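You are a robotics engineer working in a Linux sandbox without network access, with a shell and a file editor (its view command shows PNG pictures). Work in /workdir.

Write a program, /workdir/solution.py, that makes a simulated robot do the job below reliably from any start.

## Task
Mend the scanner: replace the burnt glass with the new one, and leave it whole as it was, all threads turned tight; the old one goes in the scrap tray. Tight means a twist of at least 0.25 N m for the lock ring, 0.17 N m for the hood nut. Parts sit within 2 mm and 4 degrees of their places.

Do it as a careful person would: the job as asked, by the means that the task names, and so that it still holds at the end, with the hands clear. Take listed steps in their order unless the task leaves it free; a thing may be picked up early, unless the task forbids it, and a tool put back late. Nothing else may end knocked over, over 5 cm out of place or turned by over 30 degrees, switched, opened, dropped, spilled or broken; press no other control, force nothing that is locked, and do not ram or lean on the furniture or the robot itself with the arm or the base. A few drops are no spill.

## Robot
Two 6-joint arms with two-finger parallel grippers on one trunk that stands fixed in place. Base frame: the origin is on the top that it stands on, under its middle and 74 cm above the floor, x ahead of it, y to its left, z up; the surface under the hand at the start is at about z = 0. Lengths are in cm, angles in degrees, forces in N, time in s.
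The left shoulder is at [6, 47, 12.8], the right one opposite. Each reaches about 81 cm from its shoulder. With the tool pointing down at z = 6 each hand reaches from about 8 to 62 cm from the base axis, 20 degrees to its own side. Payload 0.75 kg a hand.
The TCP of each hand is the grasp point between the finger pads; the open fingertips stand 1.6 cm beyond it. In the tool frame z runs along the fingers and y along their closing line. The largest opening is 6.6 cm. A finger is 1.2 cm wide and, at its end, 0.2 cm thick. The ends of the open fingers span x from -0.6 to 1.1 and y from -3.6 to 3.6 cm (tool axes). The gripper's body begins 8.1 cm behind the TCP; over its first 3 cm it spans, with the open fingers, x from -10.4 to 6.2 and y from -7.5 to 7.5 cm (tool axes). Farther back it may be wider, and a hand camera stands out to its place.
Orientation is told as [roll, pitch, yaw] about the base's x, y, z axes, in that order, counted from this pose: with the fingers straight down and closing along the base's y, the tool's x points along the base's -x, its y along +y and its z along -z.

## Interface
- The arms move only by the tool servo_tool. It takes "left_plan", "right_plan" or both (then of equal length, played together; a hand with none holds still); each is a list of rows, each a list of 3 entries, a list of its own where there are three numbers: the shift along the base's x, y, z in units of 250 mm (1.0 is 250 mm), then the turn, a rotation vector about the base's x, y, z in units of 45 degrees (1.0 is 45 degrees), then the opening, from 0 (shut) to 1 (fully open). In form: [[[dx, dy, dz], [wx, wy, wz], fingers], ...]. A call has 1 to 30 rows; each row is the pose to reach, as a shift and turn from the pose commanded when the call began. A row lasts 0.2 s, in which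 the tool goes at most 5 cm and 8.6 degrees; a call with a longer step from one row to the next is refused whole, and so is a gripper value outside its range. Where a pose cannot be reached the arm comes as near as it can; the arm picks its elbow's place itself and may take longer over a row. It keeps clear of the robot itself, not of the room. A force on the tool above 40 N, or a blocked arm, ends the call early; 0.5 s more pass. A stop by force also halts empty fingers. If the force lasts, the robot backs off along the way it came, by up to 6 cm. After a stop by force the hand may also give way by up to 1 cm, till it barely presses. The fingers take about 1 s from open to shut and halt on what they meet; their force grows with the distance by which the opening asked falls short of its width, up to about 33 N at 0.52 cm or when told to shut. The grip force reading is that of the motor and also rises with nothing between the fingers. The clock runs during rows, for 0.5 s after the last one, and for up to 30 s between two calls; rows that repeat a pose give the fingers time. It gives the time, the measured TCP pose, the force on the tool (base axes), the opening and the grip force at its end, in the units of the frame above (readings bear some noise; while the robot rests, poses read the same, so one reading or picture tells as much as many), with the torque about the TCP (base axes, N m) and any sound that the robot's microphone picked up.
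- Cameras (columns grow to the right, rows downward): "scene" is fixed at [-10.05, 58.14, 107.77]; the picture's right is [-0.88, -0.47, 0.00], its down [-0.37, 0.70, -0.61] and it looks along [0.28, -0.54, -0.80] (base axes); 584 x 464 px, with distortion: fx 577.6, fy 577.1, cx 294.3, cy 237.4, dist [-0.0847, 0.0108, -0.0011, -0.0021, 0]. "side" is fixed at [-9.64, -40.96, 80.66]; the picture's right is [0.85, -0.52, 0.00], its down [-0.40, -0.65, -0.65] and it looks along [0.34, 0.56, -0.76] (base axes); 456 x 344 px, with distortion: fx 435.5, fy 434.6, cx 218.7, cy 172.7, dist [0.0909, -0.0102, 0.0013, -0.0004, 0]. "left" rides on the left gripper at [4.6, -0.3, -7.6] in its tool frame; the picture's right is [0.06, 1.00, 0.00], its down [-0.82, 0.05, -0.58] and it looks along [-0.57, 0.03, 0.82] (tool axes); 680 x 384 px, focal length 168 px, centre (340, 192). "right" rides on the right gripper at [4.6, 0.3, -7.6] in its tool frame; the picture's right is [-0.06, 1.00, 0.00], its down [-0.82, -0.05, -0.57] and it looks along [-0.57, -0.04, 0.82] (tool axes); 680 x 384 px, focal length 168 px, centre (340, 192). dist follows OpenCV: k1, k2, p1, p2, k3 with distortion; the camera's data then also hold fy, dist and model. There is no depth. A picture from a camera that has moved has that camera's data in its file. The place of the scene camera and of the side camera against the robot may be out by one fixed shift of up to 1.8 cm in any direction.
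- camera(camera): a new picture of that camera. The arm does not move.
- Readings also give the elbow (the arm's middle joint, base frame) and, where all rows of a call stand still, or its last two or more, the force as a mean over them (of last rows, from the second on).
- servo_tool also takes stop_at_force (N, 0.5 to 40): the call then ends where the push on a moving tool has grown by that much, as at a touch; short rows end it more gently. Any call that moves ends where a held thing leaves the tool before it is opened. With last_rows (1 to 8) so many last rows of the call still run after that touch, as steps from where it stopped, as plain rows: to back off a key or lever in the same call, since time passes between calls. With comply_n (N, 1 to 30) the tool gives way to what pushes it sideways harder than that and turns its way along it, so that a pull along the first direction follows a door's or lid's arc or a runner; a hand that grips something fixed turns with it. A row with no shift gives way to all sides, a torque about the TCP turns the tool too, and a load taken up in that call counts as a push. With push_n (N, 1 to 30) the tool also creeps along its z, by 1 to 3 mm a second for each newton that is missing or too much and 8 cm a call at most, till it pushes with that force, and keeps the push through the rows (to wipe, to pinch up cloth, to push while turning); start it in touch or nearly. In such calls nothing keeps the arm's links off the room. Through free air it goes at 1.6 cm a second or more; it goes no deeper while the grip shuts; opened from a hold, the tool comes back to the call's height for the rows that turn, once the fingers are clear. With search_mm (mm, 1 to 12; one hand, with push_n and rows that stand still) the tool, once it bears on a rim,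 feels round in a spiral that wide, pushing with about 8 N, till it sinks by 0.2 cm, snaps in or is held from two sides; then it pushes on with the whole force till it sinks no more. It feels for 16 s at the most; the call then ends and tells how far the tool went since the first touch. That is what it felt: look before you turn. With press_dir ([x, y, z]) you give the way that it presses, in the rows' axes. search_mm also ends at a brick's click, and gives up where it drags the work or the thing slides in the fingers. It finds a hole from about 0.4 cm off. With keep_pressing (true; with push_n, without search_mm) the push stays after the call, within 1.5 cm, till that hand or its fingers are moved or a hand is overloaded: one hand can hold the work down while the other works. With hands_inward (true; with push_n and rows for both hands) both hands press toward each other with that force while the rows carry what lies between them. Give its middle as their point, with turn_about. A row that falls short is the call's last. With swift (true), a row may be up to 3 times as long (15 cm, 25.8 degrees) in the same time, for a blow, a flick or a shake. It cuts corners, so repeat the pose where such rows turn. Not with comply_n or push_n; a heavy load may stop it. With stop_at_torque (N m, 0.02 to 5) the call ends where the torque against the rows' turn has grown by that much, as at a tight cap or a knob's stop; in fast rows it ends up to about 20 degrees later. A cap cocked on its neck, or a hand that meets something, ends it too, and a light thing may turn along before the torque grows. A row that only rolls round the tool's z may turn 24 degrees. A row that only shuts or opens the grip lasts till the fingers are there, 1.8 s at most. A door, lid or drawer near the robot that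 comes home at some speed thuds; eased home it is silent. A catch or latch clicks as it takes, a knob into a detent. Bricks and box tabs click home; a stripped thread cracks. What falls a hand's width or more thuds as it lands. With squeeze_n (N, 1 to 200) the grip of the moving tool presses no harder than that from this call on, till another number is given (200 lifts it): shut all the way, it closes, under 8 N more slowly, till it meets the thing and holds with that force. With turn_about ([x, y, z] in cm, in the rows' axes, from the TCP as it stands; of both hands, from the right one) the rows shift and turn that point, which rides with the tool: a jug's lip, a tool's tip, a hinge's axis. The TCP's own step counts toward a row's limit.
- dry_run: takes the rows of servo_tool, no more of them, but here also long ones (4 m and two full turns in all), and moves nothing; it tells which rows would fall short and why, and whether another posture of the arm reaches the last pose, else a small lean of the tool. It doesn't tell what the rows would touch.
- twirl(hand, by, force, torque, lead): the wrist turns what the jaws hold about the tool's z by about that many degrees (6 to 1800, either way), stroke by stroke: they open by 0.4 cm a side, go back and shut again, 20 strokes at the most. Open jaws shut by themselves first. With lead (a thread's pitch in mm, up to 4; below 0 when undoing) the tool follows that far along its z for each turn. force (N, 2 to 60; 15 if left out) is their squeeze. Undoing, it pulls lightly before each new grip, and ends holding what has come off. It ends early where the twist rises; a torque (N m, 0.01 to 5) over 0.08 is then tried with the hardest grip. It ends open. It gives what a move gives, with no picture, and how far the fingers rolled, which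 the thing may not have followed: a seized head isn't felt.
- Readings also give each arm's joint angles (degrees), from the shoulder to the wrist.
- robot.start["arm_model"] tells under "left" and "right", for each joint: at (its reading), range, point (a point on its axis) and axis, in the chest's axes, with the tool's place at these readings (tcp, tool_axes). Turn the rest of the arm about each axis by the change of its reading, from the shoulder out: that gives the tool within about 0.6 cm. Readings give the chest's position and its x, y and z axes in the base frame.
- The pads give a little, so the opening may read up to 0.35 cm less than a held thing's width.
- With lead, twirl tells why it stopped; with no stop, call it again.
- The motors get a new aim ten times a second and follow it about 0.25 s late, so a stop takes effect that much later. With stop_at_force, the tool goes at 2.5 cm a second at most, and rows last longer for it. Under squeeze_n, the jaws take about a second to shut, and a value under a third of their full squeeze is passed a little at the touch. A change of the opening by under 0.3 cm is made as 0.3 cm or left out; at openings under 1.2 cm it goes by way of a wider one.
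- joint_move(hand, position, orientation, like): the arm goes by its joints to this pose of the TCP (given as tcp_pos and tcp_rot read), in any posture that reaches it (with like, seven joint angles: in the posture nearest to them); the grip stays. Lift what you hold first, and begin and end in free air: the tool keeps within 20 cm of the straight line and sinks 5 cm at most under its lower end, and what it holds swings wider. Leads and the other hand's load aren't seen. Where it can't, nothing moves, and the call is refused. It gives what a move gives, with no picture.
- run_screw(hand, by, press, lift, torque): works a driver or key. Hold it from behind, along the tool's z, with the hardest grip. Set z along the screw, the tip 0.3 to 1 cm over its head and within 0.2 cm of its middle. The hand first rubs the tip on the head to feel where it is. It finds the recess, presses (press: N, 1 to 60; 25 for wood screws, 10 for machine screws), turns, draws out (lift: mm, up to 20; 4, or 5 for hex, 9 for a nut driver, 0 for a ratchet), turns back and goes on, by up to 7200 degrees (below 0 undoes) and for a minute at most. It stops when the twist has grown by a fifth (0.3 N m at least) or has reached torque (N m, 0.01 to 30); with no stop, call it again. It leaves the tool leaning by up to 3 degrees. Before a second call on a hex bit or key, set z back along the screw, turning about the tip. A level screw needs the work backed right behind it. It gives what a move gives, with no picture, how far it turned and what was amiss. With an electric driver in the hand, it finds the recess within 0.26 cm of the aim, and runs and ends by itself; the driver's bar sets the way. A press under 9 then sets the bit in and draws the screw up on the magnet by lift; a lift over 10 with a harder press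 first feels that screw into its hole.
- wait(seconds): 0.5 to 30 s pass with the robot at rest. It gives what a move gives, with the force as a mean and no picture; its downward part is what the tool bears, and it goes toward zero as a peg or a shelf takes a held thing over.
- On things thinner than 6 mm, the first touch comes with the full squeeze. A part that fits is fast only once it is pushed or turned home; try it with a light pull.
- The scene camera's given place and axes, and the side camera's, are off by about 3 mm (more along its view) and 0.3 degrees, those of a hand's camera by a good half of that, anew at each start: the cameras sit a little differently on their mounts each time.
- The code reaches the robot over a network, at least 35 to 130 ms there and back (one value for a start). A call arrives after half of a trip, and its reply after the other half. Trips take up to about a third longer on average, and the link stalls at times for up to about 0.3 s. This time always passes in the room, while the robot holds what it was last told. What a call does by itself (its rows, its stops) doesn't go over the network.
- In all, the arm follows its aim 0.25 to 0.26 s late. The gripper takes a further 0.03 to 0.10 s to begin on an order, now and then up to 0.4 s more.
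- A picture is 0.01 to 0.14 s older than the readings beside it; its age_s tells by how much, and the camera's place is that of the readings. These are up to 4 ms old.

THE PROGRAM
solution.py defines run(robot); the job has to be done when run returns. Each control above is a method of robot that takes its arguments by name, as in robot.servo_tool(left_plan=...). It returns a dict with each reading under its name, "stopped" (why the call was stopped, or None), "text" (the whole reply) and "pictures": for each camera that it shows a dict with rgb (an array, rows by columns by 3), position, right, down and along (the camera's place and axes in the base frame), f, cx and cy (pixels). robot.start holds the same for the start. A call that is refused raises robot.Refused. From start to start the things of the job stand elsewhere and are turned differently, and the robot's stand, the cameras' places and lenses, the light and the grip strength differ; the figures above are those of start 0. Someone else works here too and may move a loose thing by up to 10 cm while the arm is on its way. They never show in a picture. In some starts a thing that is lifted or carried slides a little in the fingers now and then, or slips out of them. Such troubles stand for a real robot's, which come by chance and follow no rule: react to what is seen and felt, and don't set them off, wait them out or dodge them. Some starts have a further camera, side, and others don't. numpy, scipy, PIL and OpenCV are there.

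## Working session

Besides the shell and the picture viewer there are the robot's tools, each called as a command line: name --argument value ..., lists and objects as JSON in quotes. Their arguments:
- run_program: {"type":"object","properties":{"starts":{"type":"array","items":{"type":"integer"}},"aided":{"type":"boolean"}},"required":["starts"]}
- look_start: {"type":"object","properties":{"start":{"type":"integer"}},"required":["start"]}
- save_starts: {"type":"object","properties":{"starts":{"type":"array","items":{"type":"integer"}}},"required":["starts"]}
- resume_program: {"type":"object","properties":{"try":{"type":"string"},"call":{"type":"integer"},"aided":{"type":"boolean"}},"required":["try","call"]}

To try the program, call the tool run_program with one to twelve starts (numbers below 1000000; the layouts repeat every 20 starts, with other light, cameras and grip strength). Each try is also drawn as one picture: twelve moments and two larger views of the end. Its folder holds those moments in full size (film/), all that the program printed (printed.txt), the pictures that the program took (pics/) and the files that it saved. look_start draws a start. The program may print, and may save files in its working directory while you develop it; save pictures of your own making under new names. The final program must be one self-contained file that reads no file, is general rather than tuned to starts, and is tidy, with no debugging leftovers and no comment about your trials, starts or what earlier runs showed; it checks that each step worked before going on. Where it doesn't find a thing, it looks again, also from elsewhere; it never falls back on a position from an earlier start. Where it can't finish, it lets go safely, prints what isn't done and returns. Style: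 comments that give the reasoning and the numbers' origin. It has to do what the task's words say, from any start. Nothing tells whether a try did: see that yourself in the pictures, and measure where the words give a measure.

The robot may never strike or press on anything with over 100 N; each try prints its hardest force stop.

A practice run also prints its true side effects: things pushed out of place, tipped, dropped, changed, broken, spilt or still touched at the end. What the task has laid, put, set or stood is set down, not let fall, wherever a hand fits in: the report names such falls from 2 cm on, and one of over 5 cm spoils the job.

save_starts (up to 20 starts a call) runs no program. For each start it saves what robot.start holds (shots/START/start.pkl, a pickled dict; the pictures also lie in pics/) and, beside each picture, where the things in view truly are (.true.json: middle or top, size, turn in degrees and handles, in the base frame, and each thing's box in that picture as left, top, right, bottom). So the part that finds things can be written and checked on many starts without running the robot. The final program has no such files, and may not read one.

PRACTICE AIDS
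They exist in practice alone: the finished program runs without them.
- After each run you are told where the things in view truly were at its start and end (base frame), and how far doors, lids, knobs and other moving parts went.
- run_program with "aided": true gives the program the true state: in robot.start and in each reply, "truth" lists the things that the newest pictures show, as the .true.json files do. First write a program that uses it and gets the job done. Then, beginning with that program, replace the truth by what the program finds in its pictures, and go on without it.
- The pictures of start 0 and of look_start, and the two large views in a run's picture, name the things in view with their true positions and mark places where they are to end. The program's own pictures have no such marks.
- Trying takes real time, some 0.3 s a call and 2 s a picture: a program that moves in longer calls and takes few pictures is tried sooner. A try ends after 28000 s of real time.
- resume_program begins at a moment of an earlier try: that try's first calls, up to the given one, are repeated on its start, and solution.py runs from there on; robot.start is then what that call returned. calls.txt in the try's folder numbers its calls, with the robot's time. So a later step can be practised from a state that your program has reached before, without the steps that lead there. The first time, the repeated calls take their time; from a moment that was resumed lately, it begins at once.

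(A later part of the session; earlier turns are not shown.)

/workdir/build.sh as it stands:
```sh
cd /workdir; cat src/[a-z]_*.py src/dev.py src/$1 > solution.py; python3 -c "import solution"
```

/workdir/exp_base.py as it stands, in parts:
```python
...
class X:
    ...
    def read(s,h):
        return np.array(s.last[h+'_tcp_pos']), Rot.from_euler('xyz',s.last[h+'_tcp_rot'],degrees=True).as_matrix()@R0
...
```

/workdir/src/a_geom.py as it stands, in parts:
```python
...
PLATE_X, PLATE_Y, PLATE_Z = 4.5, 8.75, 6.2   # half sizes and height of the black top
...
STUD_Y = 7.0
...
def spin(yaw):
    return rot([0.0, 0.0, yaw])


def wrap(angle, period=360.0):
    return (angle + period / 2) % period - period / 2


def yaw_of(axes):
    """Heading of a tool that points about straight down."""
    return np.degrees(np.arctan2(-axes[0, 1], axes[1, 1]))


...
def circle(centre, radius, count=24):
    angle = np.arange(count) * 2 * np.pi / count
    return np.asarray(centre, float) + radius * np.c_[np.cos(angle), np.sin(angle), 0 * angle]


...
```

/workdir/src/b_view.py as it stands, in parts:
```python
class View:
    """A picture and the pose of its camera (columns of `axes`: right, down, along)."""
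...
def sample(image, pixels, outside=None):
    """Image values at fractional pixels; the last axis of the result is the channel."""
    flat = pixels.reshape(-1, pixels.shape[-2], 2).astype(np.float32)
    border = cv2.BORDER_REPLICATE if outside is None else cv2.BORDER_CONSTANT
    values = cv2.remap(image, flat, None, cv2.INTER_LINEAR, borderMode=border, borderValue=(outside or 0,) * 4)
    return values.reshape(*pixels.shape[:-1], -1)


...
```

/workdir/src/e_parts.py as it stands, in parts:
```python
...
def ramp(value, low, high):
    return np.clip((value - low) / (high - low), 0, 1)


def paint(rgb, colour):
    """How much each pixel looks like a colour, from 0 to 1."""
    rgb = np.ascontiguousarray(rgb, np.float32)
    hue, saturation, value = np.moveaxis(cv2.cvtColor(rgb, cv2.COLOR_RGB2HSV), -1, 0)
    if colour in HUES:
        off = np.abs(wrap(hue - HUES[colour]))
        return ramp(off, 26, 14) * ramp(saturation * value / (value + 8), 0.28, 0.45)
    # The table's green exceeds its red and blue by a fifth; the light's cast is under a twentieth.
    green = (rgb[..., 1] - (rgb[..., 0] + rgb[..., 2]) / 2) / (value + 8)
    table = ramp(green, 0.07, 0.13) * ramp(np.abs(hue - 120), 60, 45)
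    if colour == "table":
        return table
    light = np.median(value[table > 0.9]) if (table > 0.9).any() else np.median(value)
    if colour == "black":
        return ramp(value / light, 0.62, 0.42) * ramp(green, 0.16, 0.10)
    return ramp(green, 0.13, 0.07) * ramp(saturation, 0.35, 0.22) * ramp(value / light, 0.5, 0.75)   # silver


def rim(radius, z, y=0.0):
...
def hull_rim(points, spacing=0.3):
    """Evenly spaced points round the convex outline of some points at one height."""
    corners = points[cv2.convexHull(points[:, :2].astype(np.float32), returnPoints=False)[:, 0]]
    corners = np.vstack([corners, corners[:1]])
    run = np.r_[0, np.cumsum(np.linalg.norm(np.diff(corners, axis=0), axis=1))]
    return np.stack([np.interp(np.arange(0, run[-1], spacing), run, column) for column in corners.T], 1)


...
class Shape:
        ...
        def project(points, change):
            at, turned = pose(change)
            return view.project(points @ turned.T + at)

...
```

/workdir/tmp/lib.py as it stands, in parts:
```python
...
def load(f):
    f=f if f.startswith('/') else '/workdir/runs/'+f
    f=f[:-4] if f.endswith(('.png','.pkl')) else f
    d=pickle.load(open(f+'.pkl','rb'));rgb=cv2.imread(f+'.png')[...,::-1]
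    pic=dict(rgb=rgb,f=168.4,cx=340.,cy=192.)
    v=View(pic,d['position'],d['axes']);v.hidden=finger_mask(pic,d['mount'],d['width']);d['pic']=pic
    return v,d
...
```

```bash
cd /workdir; cat $(ls -d runs/* | tail -1)/log.txt
```

```text
1 a l [21.95 29.97 24.28] [  0.2  -0.6 -59.7] F [ 1.1 -0.2  2. ] T 0.05 w 6.6 t 3.6
2 ok {'stopped': None, 'text': 'every row is in reach', 'every row is in reach': '', 'truth': [{'name': 'new glass', 'centre': [17.2, 23.1, 0.8], 'size': [3.6, 3.6, 1.5], 'yaw': 24.0, 'tilt': 0, 'foot_top_z': [0.0, 1.5]}, {'name': 'seal ring', 'centre': [14.5, 5.0, 8.8], 'size': [4.2, 4.2, 1.0], 'yaw': -90.0, 'tilt': 0, 'foot_top_z': [8.3, 9.3]}, {'name': 'air hood', 'centre': [14.5, 5.0, 9.4], 'size': [16.4, 6.5, 6.4], 'yaw': -90.0, 'tilt': 0, 'foot_top_z': [6.2, 12.6]}, {'name': 'lock ring', 'centre': [14.5, 5.0, 8.3], 'size': [5.4, 5.4, 2.5], 'yaw': -90.0, 'tilt': 0, 'foot_top_z': [7.1, 9.6]}, {'name': 'hood nut', 'centre': [14.5, 12.0, 8.0], 'size': [2.4, 2.4, 2.8], 'yaw': -90.0, 'tilt': 0, 'foot_top_z': [6.6, 9.4]}, {'name': 'hood nut', 'centre': [14.5, -2.0, 8.0], 'size': [2.4, 2.4, 2.8], 'yaw': -90.0, 'tilt': 0, 'foot_top_z': [6.6, 9.4]}, {'name': 'burnt glass', 'centre': [14.5, 5.0, 8 0.12
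3 far {'stopped': None, 'text': 'left hand would fall short: row 2 (row 2: the arm would meet the other arm; short by 30.6 cm and 0.0 degrees; no clear posture reaches the last pose from here)', 'left hand would fall short': 'row 2 (row 2: the arm would meet the other arm; short by 30.6 cm and 0.0 degrees; no clear posture reaches the last pose from here)', 'truth': [{'name': 'new glass', 'centre': [17.2, 23.1, 0.8], 'size': [3.6, 3.6, 1.5], 'yaw': 24.0, 'tilt': 0, 'foot_top_z': [0.0, 1.5]}, {'name': 'seal ring', 'centre': [14.5, 5.0, 8.8], 'size': [4.2, 4.2, 1.0], 'yaw': -90.0, 'tilt': 0, 'foot_top_z': [8.3, 9.3]}, {'name': 'air hood', 'centre': [14.5, 5.0, 9.4], 'size': [16.4, 6.5, 6.4], 'yaw': -90.0, 'tilt': 0, 'foot_top_z': [6.2, 12.6]}, {'name': 'lock ring', 'centre': [14.5, 5.0, 8.3], 'size': [5.4, 5.4, 2.5], 'yaw': -90.0, 'tilt': 0, 'foot_top_z': [7.1, 9.6]}, {'name': 'hood nut', 'centr 0.35
4 roll(14.5, 0, 9.9) {'stopped': None, 'text': 'left hand would fall short: row 1 (row 1: the arm would meet the other arm; short by 0.8 cm and 1.0 degrees; another posture of the arm reaches the last pose)', 'left hand would fall short': 'row 1 (row 1: the arm would meet the other arm; short by 0.8 cm and 1.0 degrees; another posture of the arm reaches the last pose)', 'truth': [{'name': 'new glass', 'centre': [17.2, 23.1, 0.8], 'size': [3.6, 3.6, 1.5], 'yaw': 24.0, 'tilt': 0, 'foot_top_z': [0.0, 1.5]}, {'name': 'seal ring', 'centre': [14.5, 5.0, 8.8], 'size': [4.2, 4.2, 1.0], 'yaw': -90.0, 'tilt': 0, 'foot_top_z': [8.3, 9.3]}, {'name': 'air hood', 'centre': [14.5, 5.0, 9.4], 'size': [16.4, 6.5, 6.4], 'yaw': -90.0, 'tilt': 0, 'foot_top_z': [6.2, 12.6]}, {'name': 'lock ring', 'centre': [14.5, 5.0, 8.3], 'size': [5.4, 5.4, 2.5], 'yaw': -90.0, 'tilt': 0, 'foot_top_z': [7.1, 9.6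]}, {'name': 'hood nut', 'centre' 0.71
5 roll(14.5, 5, 9.9) {'stopped': None, 'text': 'every row is in reach', 'every row is in reach': '', 'truth': [{'name': 'new glass', 'centre': [17.2, 23.1, 0.8], 'size': [3.6, 3.6, 1.5], 'yaw': 24.0, 'tilt': 0, 'foot_top_z': [0.0, 1.5]}, {'name': 'seal ring', 'centre': [14.5, 5.0, 8.8], 'size': [4.2, 4.2, 1.0], 'yaw': -90.0, 'tilt': 0, 'foot_top_z': [8.3, 9.3]}, {'name': 'air hood', 'centre': [14.5, 5.0, 9.4], 'size': [16.4, 6.5, 6.4], 'yaw': -90.0, 'tilt': 0, 'foot_top_z': [6.2, 12.6]}, {'name': 'lock ring', 'centre': [14.5, 5.0, 8.3], 'size': [5.4, 5.4, 2.5], 'yaw': -90.0, 'tilt': 0, 'foot_top_z': [7.1, 9.6]}, {'name': 'hood nut', 'centre': [14.5, 12.0, 8.0], 'size': [2.4, 2.4, 2.8], 'yaw': -90.0, 'tilt': 0, 'foot_top_z': [6.6, 9.4]}, {'name': 'hood nut', 'centre': [14.5, -2.0, 8.0], 'size': [2.4, 2.4, 2.8], 'yaw': -90.0, 'tilt': 0, 'foot_top_z': [6.6, 9.4]}, {'name': 'burnt glass', 'centre': [14.5, 5.0, 8 0.27
6 roll(14.5, -2, 9.9) {'stopped': None, 'text': 'left hand would fall short: row 1, 2 (row 1: the arm would meet the other arm; short by 2.7 cm and 2.0 degrees; another posture of the arm reaches the last pose)', 'left hand would fall short': 'row 1, 2 (row 1: the arm would meet the other arm; short by 2.7 cm and 2.0 degrees; another posture of the arm reaches the last pose)', 'truth': [{'name': 'new glass', 'centre': [17.2, 23.1, 0.8], 'size': [3.6, 3.6, 1.5], 'yaw': 24.0, 'tilt': 0, 'foot_top_z': [0.0, 1.5]}, {'name': 'seal ring', 'centre': [14.5, 5.0, 8.8], 'size': [4.2, 4.2, 1.0], 'yaw': -90.0, 'tilt': 0, 'foot_top_z': [8.3, 9.3]}, {'name': 'air hood', 'centre': [14.5, 5.0, 9.4], 'size': [16.4, 6.5, 6.4], 'yaw': -90.0, 'tilt': 0, 'foot_top_z': [6.2, 12.6]}, {'name': 'lock ring', 'centre': [14.5, 5.0, 8.3], 'size': [5.4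, 5.4, 2.5], 'yaw': -90.0, 'tilt': 0, 'foot_top_z': [7.1, 9.6]}, {'name': 'hood nut', 'c 0.54
7 roll(14.5, 12, 9.9) {'stopped': None, 'text': 'every row is in reach', 'every row is in reach': '', 'truth': [{'name': 'new glass', 'centre': [17.2, 23.1, 0.8], 'size': [3.6, 3.6, 1.5], 'yaw': 24.0, 'tilt': 0, 'foot_top_z': [0.0, 1.5]}, {'name': 'seal ring', 'centre': [14.5, 5.0, 8.8], 'size': [4.2, 4.2, 1.0], 'yaw': -90.0, 'tilt': 0, 'foot_top_z': [8.3, 9.3]}, {'name': 'air hood', 'centre': [14.5, 5.0, 9.4], 'size': [16.4, 6.5, 6.4], 'yaw': -90.0, 'tilt': 0, 'foot_top_z': [6.2, 12.6]}, {'name': 'lock ring', 'centre': [14.5, 5.0, 8.3], 'size': [5.4, 5.4, 2.5], 'yaw': -90.0, 'tilt': 0, 'foot_top_z': [7.1, 9.6]}, {'name': 'hood nut', 'centre': [14.5, 12.0, 8.0], 'size': [2.4, 2.4, 2.8], 'yaw': -90.0, 'tilt': 0, 'foot_top_z': [6.6, 9.4]}, {'name': 'hood nut', 'centre': [14.5, -2.0, 8.0], 'size': [2.4, 2.4, 2.8], 'yaw': -90.0, 'tilt': 0, 'foot_top_z': [6.6, 9.4]}, {'name': 'burnt glass', 'centre': [14.5, 5.0, 8 0.26
8 roll(14.5, 10, 17) {'stopped': None, 'text': 'every row is in reach', 'every row is in reach': '', 'truth': [{'name': 'new glass', 'centre': [17.2, 23.1, 0.8], 'size': [3.6, 3.6, 1.5], 'yaw': 24.0, 'tilt': 0, 'foot_top_z': [0.0, 1.5]}, {'name': 'seal ring', 'centre': [14.5, 5.0, 8.8], 'size': [4.2, 4.2, 1.0], 'yaw': -90.0, 'tilt': 0, 'foot_top_z': [8.3, 9.3]}, {'name': 'air hood', 'centre': [14.5, 5.0, 9.4], 'size': [16.4, 6.5, 6.4], 'yaw': -90.0, 'tilt': 0, 'foot_top_z': [6.2, 12.6]}, {'name': 'lock ring', 'centre': [14.5, 5.0, 8.3], 'size': [5.4, 5.4, 2.5], 'yaw': -90.0, 'tilt': 0, 'foot_top_z': [7.1, 9.6]}, {'name': 'hood nut', 'centre': [14.5, 12.0, 8.0], 'size': [2.4, 2.4, 2.8], 'yaw': -90.0, 'tilt': 0, 'foot_top_z': [6.6, 9.4]}, {'name': 'hood nut', 'centre': [14.5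, -2.0, 8.0], 'size': [2.4, 2.4, 2.8], 'yaw': -90.0, 'tilt': 0, 'foot_top_z': [6.6, 9.4]}, {'name': 'burnt glass', 'centre': [14.5, 5.0, 8 0.23
9 roll(0.9, 19.3, 2.3) {'stopped': None, 'text': 'left hand would fall short: row 19, 20 (row 19: joint 6 at its end (1 is at the shoulder); short by 0.2 cm and 44.0 degrees; another posture of the arm reaches the last pose)', 'left hand would fall short': 'row 19, 20 (row 19: joint 6 at its end (1 is at the shoulder); short by 0.2 cm and 44.0 degrees; another posture of the arm reaches the last pose)', 'truth': [{'name': 'new glass', 'centre': [17.2, 23.1, 0.8], 'size': [3.6, 3.6, 1.5], 'yaw': 24.0, 'tilt': 0, 'foot_top_z': [0.0, 1.5]}, {'name': 'seal ring', 'centre': [14.5, 5.0, 8.8], 'size': [4.2, 4.2, 1.0], 'yaw': -90.0, 'tilt': 0, 'foot_top_z': [8.3, 9.3]}, {'name': 'air hood', 'centre': [14.5, 5.0, 9.4], 'size': [16.4, 6.5, 6.4], 'yaw': -90.0, 'tilt': 0, 'foot_top_z': [6.2, 12.6]}, {'name': 'lock ring', 'centre': [14.5, 5.0, 8.3], 'size': [5.4, 5.4, 2.5], 'yaw': -90.0, 'tilt': 0, 'foot_top_z': [7.1, 9.6] 0.33
10 roll(4, 12.8, 2.3) {'stopped': None, 'text': 'left hand would fall short: row 20 (row 20: joint 6 at its end (1 is at the shoulder); short by 0.1 cm and 24.0 degrees; another posture of the arm reaches the last pose)', 'left hand would fall short': 'row 20 (row 20: joint 6 at its end (1 is at the shoulder); short by 0.1 cm and 24.0 degrees; another posture of the arm reaches the last pose)', 'truth': [{'name': 'new glass', 'centre': [17.2, 23.1, 0.8], 'size': [3.6, 3.6, 1.5], 'yaw': 24.0, 'tilt': 0, 'foot_top_z': [0.0, 1.5]}, {'name': 'seal ring', 'centre': [14.5, 5.0, 8.8], 'size': [4.2, 4.2, 1.0], 'yaw': -90.0, 'tilt': 0, 'foot_top_z': [8.3, 9.3]}, {'name': 'air hood', 'centre': [14.5, 5.0, 9.4], 'size': [16.4, 6.5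, 6.4], 'yaw': -90.0, 'tilt': 0, 'foot_top_z': [6.2, 12.6]}, {'name': 'lock ring', 'centre': [14.5, 5.0, 8.3], 'size': [5.4, 5.4, 2.5], 'yaw': -90.0, 'tilt': 0, 'foot_top_z': [7.1, 9.6]}, {'nam 0.37
11 roll(13, 32.7, 2.3) {'stopped': None, 'text': "left hand would fall short: row 4, 5, 6, 7, 8, 9, 10, 11, 12, 15, 16, 17, 18, 19, 20 (row 4: the arm would meet the robot's body; short by 0.0 cm and 16.0 degrees; another posture of the arm reaches the last pose)", 'left hand would fall short': "row 4, 5, 6, 7, 8, 9, 10, 11, 12, 15, 16, 17, 18, 19, 20 (row 4: the arm would meet the robot's body; short by 0.0 cm and 16.0 degrees; another posture of the arm reaches the last pose)", 'truth': [{'name': 'new glass', 'centre': [17.2, 23.1, 0.8], 'size': [3.6, 3.6, 1.5], 'yaw': 24.0, 'tilt': 0, 'foot_top_z': [0.0, 1.5]}, {'name': 'seal ring', 'centre': [14.5, 5.0, 8.8], 'size': [4.2, 4.2, 1.0], 'yaw': -90.0, 'tilt': 0, 'foot_top_z': [8.3, 9.3]}, {'name': 'air hood', 'centre': [14.5, 5.0, 9.4], 'size': [16.4, 6.5, 6.4], 'yaw': -90.0, 'tilt': 0, 'foot_top_z': [6.2, 12.6]}, {'name': 'lock ring', 'centre': [14.5, 5.0, 8. 3.67
12 roll(13, 32.7, 10) {'stopped': None, 'text': 'every row is in reach', 'every row is in reach': '', 'truth': [{'name': 'new glass', 'centre': [17.2, 23.1, 0.8], 'size': [3.6, 3.6, 1.5], 'yaw': 24.0, 'tilt': 0, 'foot_top_z': [0.0, 1.5]}, {'name': 'seal ring', 'centre': [14.5, 5.0, 8.8], 'size': [4.2, 4.2, 1.0], 'yaw': -90.0, 'tilt': 0, 'foot_top_z': [8.3, 9.3]}, {'name': 'air hood', 'centre': [14.5, 5.0, 9.4], 'size': [16.4, 6.5, 6.4], 'yaw': -90.0, 'tilt': 0, 'foot_top_z': [6.2, 12.6]}, {'name': 'lock ring', 'centre': [14.5, 5.0, 8.3], 'size': [5.4, 5.4, 2.5], 'yaw': -90.0, 'tilt': 0, 'foot_top_z': [7.1, 9.6]}, {'name': 'hood nut', 'centre': [14.5, 12.0, 8.0], 'size':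 [2.4, 2.4, 2.8], 'yaw': -90.0, 'tilt': 0, 'foot_top_z': [6.6, 9.4]}, {'name': 'hood nut', 'centre': [14.5, -2.0, 8.0], 'size': [2.4, 2.4, 2.8], 'yaw': -90.0, 'tilt': 0, 'foot_top_z': [6.6, 9.4]}, {'name': 'burnt glass', 'centre': [14.5, 5.0, 8 0.22
13 roll(11, 13.7, 2.3) {'stopped': None, 'text': 'left hand would fall short: row 20 (row 20: joint 6 at its end (1 is at the shoulder); short by 0.2 cm and 24.0 degrees; another posture of the arm reaches the last pose)', 'left hand would fall short': 'row 20 (row 20: joint 6 at its end (1 is at the shoulder); short by 0.2 cm and 24.0 degrees; another posture of the arm reaches the last pose)', 'truth': [{'name': 'new glass', 'centre': [17.2, 23.1, 0.8], 'size': [3.6, 3.6, 1.5], 'yaw': 24.0, 'tilt': 0, 'foot_top_z': [0.0, 1.5]}, {'name': 'seal ring', 'centre': [14.5, 5.0, 8.8], 'size': [4.2, 4.2, 1.0], 'yaw': -90.0, 'tilt': 0, 'foot_top_z': [8.3, 9.3]}, {'name': 'air hood', 'centre': [14.5, 5.0, 9.4], 'size': [16.4, 6.5, 6.4], 'yaw': -90.0, 'tilt': 0, 'foot_top_z': [6.2, 12.6]}, {'name': 'lock ring', 'centre': [14.5, 5.0, 8.3], 'size': [5.4, 5.4, 2.5], 'yaw': -90.0, 'tilt': 0, 'foot_top_z': [7.1, 9.6]}, {'nam 0.36
```

```bash
cd /workdir; python3 - <<'E'
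s=open('src/e_parts.py').read()
s=s.replace('''    if colour == "black":
        return ramp(value / light, 0.62, 0.42) * ramp(green, 0.16, 0.10)
''','''    if colour == "black":
        return ramp(value / light, 0.62, 0.42) * ramp(green, 0.16, 0.10)
    if colour == "paper":
        return ramp(value / light, 1.05, 1.3) * ramp(green, 0.13, 0.07) * ramp(saturation, 0.35, 0.25)
''')
open('src/e_parts.py','w').write(s)
E
cat > src/f_room.py <<'E'


GRID = 0.25
TABLE = np.stack(np.meshgrid(np.arange(-12, 72, GRID), np.arange(-52, 52, GRID), indexing="ij"), -1)


def plane(view, colour, z):
    """A colour's map over the table, were it all at one height."""
    return sample(colour, view.project(np.dstack([TABLE, np.full(TABLE.shape[:2], z)])), outside=0)[..., 0]


def match(views, probes, yaws):
    """Foot, axes and score of the pose at which a pattern of coloured points fits the views best.

    A probe is a colour, a weight (below 0 where that colour must not be) and points."""
    rows, columns = TABLE.shape[:2]
    score, pad = np.zeros((len(yaws), rows, columns), np.float32), int(30 / GRID)
    for colour, weight, points in probes:
        maps = [paint(view.rgb, colour) * (view.hidden == 0) for view in views]
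        for z in set(points[:, 2]):
            level = np.pad(sum(plane(view, seen, z) for view, seen in zip(views, maps)), pad) * (weight / len(points))
            for layer, yaw in zip(score, yaws):
                for i, j, _ in np.round(points[points[:, 2] == z] @ spin(yaw).T / GRID).astype(int) + pad:
                    layer += level[i:i + rows, j:j + columns]
    k, i, j = np.unravel_index(score.argmax(), score.shape)
    return np.r_[TABLE[i, j], 0.0], spin(yaws[k]), float(score.max())


def box(x, y, z):
    return np.array([[-x, -y, z], [x, -y, z], [x, y, z], [-x, y, z]], float)


def border(x, y, z):
    return hull_rim(box(x, y, z), 1.5)


def on_leaflet(across, up):
    """Points in the plane of the leaflet's face, whose top is 26.5 high and leans back by 14.7."""
    return np.array([[z * 14.7 / 26.5, y, max(z, 0.0)] for y in across for z in up])


SCANNER_PROBES = [("brass", 0.5, np.vstack([circle([0, y, 9.4], 0.75, 8) for y in (-STUD_Y, STUD_Y)])),
                  ("black", 0.5, border(PLATE_X - 0.5, PLATE_Y - 0.5, PLATE_Z)),
                  ("black", -0.5, border(PLATE_X + 1.0, PLATE_Y + 1.0, PLATE_Z))]
TRAY_PROBES = [("red", 1.0, np.vstack([border(6.1, 4.6, 2.6), border(3.5, 2.0, 0.4)])), ("red", -1.0, border(7.6, 6.1, 2.6))]
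ALONG, RUNGS = np.arange(-20, 21, 4), np.arange(0.7, 26, 5)
LEAFLET_PROBES = [("paper", 1.0, np.vstack([on_leaflet(ALONG, RUNGS), on_leaflet(ALONG, [0.7]), on_leaflet([-20.3, 20.3], RUNGS)])),
                  ("paper", -0.5, np.vstack([on_leaflet(ALONG, [-1.5, 27.5]), on_leaflet([-22, 22], RUNGS)])),
                  ("table", 0.3, on_leaflet(ALONG, [-2.0]))]
E
cat > src/e0.py <<'E'
def exp(R): pass
E
./build.sh e0.py; cd tmp; cat > r1.py <<'E'
from lib import *
import time
T=pickle.load(open('T.pkl','rb'))
for k in range(20):
    s=pickle.load(open(f'../shots/{k}/start.pkl','rb'));t=T[k];out=[]
    for cam in('scene','side'):
        v=View(s['pictures'][cam]);t0=time.time()
        f,A,q=match([v],SCANNER_PROBES,range(-90,90,5));o=f'{cam} SC {f[:2]-t["air hood"]["centre"][:2]} {yaw_of(A):.0f} {q:.2f}'
        f,A,q=match([v],TRAY_PROBES,range(-90,90,6))
        if 'scrap tray' in t: o+=f' TR {f[:2]-t["scrap tray"]["centre"][:2]} {wrap(yaw_of(A)-t["scrap tray"]["yaw"],180):.0f} {q:.2f}'
        else: o+=f' TR? {f} {q:.2f}'
        f,A,q=match([v],LEAFLET_PROBES,range(-44,45,2));L=t['leaflet'];B=spin(L['yaw']+90)
        o+=f' LF {f[:2]-(L["centre"]+B@[-9.65,0,0])[:2]} {wrap(yaw_of(A)-L["yaw"]-90):.0f} {q:.2f}'
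        print(k,o,round(time.time()-t0,1))
E
python3 r1.py
```

```text
0 scene SC [-1.25  0.5 ] -0 0.89 TR [-1.2  1. ] -1 1.00 LF [-0.81 -0.41] 1 0.77 0.7
0 side SC [-0.75 -1.  ] -0 0.90 TR [-1.45 -1.  ] -1 1.00 LF [-0.56  0.34] -1 0.67 0.6
1 scene SC [0.75 0.  ] -0 0.93 TR [0.3  0.65] -2 0.90 LF [1.4  0.43] -1 0.74 0.6
1 side SC [ 0.25 -0.5 ] -0 0.89 TR [-0.45 -0.1 ] 4 0.49 LF [1.15 0.68] -1 0.92 0.7
2 scene SC [ 0.75 -0.25] -0 0.94 TR [ 0.7 -0.2] -2 0.99 LF [ 0.43 -0.33] 0 0.94 0.7
2 side SC [-1.   -1.75] -0 0.78 TR [-1.3 -1.2] 4 0.94 LF [ 0.43 -0.58] 0 0.92 0.7
3 scene SC [-1.5   0.25] -0 0.92 TR [-1.75  0.8 ] 1 1.00 LF [-1.05  0.59] 0 1.02 0.7
3 side SC [-1.5  -0.75] -0 0.90 TR [-1.75 -0.45] 1 0.99 LF [-0.8   0.09] 0 0.88 0.7
4 scene SC [0.5  0.75] -0 0.95 TR [ 3.55 -1.05] 6 0.48 LF [1.1  1.07] 0 0.75 0.7
4 side SC [-0.5   0.25] -0 0.93 TR [19.55 31.2 ] -72 0.11 LF [0.35 1.07] 0 0.89 0.6
5 scene SC [-0.25 -1.25] -0 0.97 TR [-0.75 -1.25] 2 0.89 LF [-0.43 -1.14] -1 0.81 0.7
5 side SC [-0.75 -0.25] -0 0.91 TR [-1.75  0.75] 2 0.92 LF [-0.18 -0.64] -1 0.70 0.6
6 scene SC [0.75 0.  ] -0 0.89 TR [0.7  0.85] -3 0.99 LF [ 0.97 -0.26] -1 0.67 0.7
6 side SC [-0.75  0.25] -0 0.81 TR [-1.05  0.85] 3 0.90 LF [-0.03  0.24] -1 0.83 0.6
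7 scene SC [ 0.75 -0.25] -0 0.95 TR [0.65 0.1 ] -2 1.00 LF [ 0.75 -0.62] 3 0.67 0.6
7 side SC [0.25 0.  ] -0 0.92 TR [0.15 0.1 ] -2 0.88 LF [ 12.5  -48.87] 1 0.60 0.7
8 scene SC [ 0.  -0.5] -0 0.92 TR [0.1 0.1] 0 1.00 LF [ 0.03 -0.34] 1 0.97 0.7
8 side SC [0.  0.5] -0 0.93 TR [-0.15  1.1 ] 0 1.00 LF [0.28 0.16] 1 0.99 0.7
9 scene SC [0.25 1.  ] -0 0.93 TR [-0.15  1.45] 2 1.00 LF [0.64 1.31] 1 1.10 0.7
9 side SC [-0.75  2.25] -0 0.86 TR [-0.9  2.7] 2 0.99 LF [-0.11  0.81] 1 0.91 0.6
10 scene SC [-1.   0.5] -0 0.90 TR [-1.9  0.8] 2 0.99 LF [-0.87  0.53] 0 1.11 0.7
10 side SC [-1.  1.] -0 0.90 TR [-1.15  1.3 ] 2 0.96 LF [-0.12 -0.22] 0 1.04 0.7
11 scene SC [-0.75 -1.  ] -0 0.95 TR [-0.9  -0.45] 2 0.99 LF [-0.73 -1.54] 1 1.13 0.7
11 side SC [-2.    0.75] -0 0.93 TR [-2.15  1.3 ] 2 0.90 LF [-2.73 -7.29] -1 0.89 0.7
12 scene SC [0.5 0.5] -0 0.92 TR [0.45 0.8 ] -1 0.99 LF [1.3  0.03] 1 0.95 0.7
12 side SC [0.5  0.75] -0 0.91 TR [0.7  1.55] -1 0.98 LF [ 19.55 -55.97] 5 0.71 0.7
13 scene SC [-0.25  0.5 ] -0 0.96 TR? [ 42.   -13.25   0.  ] 1.00 LF [-0.4   0.12] 1 1.10 0.7
13 side SC [-1.   1.5] -0 0.92 TR? [ 41.5  -12.25   0.  ] 0.93 LF [-0.9   0.87] 1 0.98 0.6
14 scene SC [-0.5 -1. ] -0 0.85 TR [ 1.95 -4.3 ] -52 0.58 LF [ 0.1  -1.56] 0 0.85 0.7
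14 side SC [ 0.5 -0.5] -0 0.93 TR [ 0.45 -0.05] 2 0.98 LF [ 0.85 -0.31] 0 1.12 0.7
15 scene SC [0.25 1.25] -0 0.94 TR [-0.15  1.75] 3 1.00 LF [0.55 1.13] 1 0.83 0.7
15 side SC [0.75 2.5 ] -0 0.87 TR [0.6 2.5] 3 0.87 LF [-0.2   1.63] 1 0.92 0.6
16 scene SC [-0.5  -0.75] -0 0.92 TR? [ 16.5  -12.25   0.  ] 0.97 LF [-0.22 -0.43] -1 1.14 0.7
16 side SC [0.25 0.  ] -0 0.88 TR? [ 16.5 -11.    0. ] 0.87 LF [ 1.03 -0.93] -1 0.88 0.6
17 scene SC [1.5  0.25] -0 0.93 TR [1.35 1.  ] -2 0.99 LF [ 14.6  -40.49] -6 0.67 0.7
17 side SC [-2.    2.25] -0 0.83 TR [-1.9   2.25] 4 0.54 LF [-1.15  0.51] 2 0.77 0.7
18 scene SC [1.5 1. ] -0 0.55 TR [ 7.3 -2.2] -9 0.41 LF [2.18 0.76] 1 0.62 0.6
18 side SC [0.25 1.  ] -0 0.92 TR [0.05 1.8 ] 3 0.92 LF [1.18 0.26] -1 0.67 0.6
19 scene SC [0.5  0.25] -0 0.92 TR [0.4  0.65] 5 1.00 LF [0.75 0.58] -1 0.96 0.6
19 side SC [0.5  1.75] -0 0.92 TR [0.65 2.9 ] -1 0.96 LF [ -0.   -13.42] -1 0.72 0.6
```

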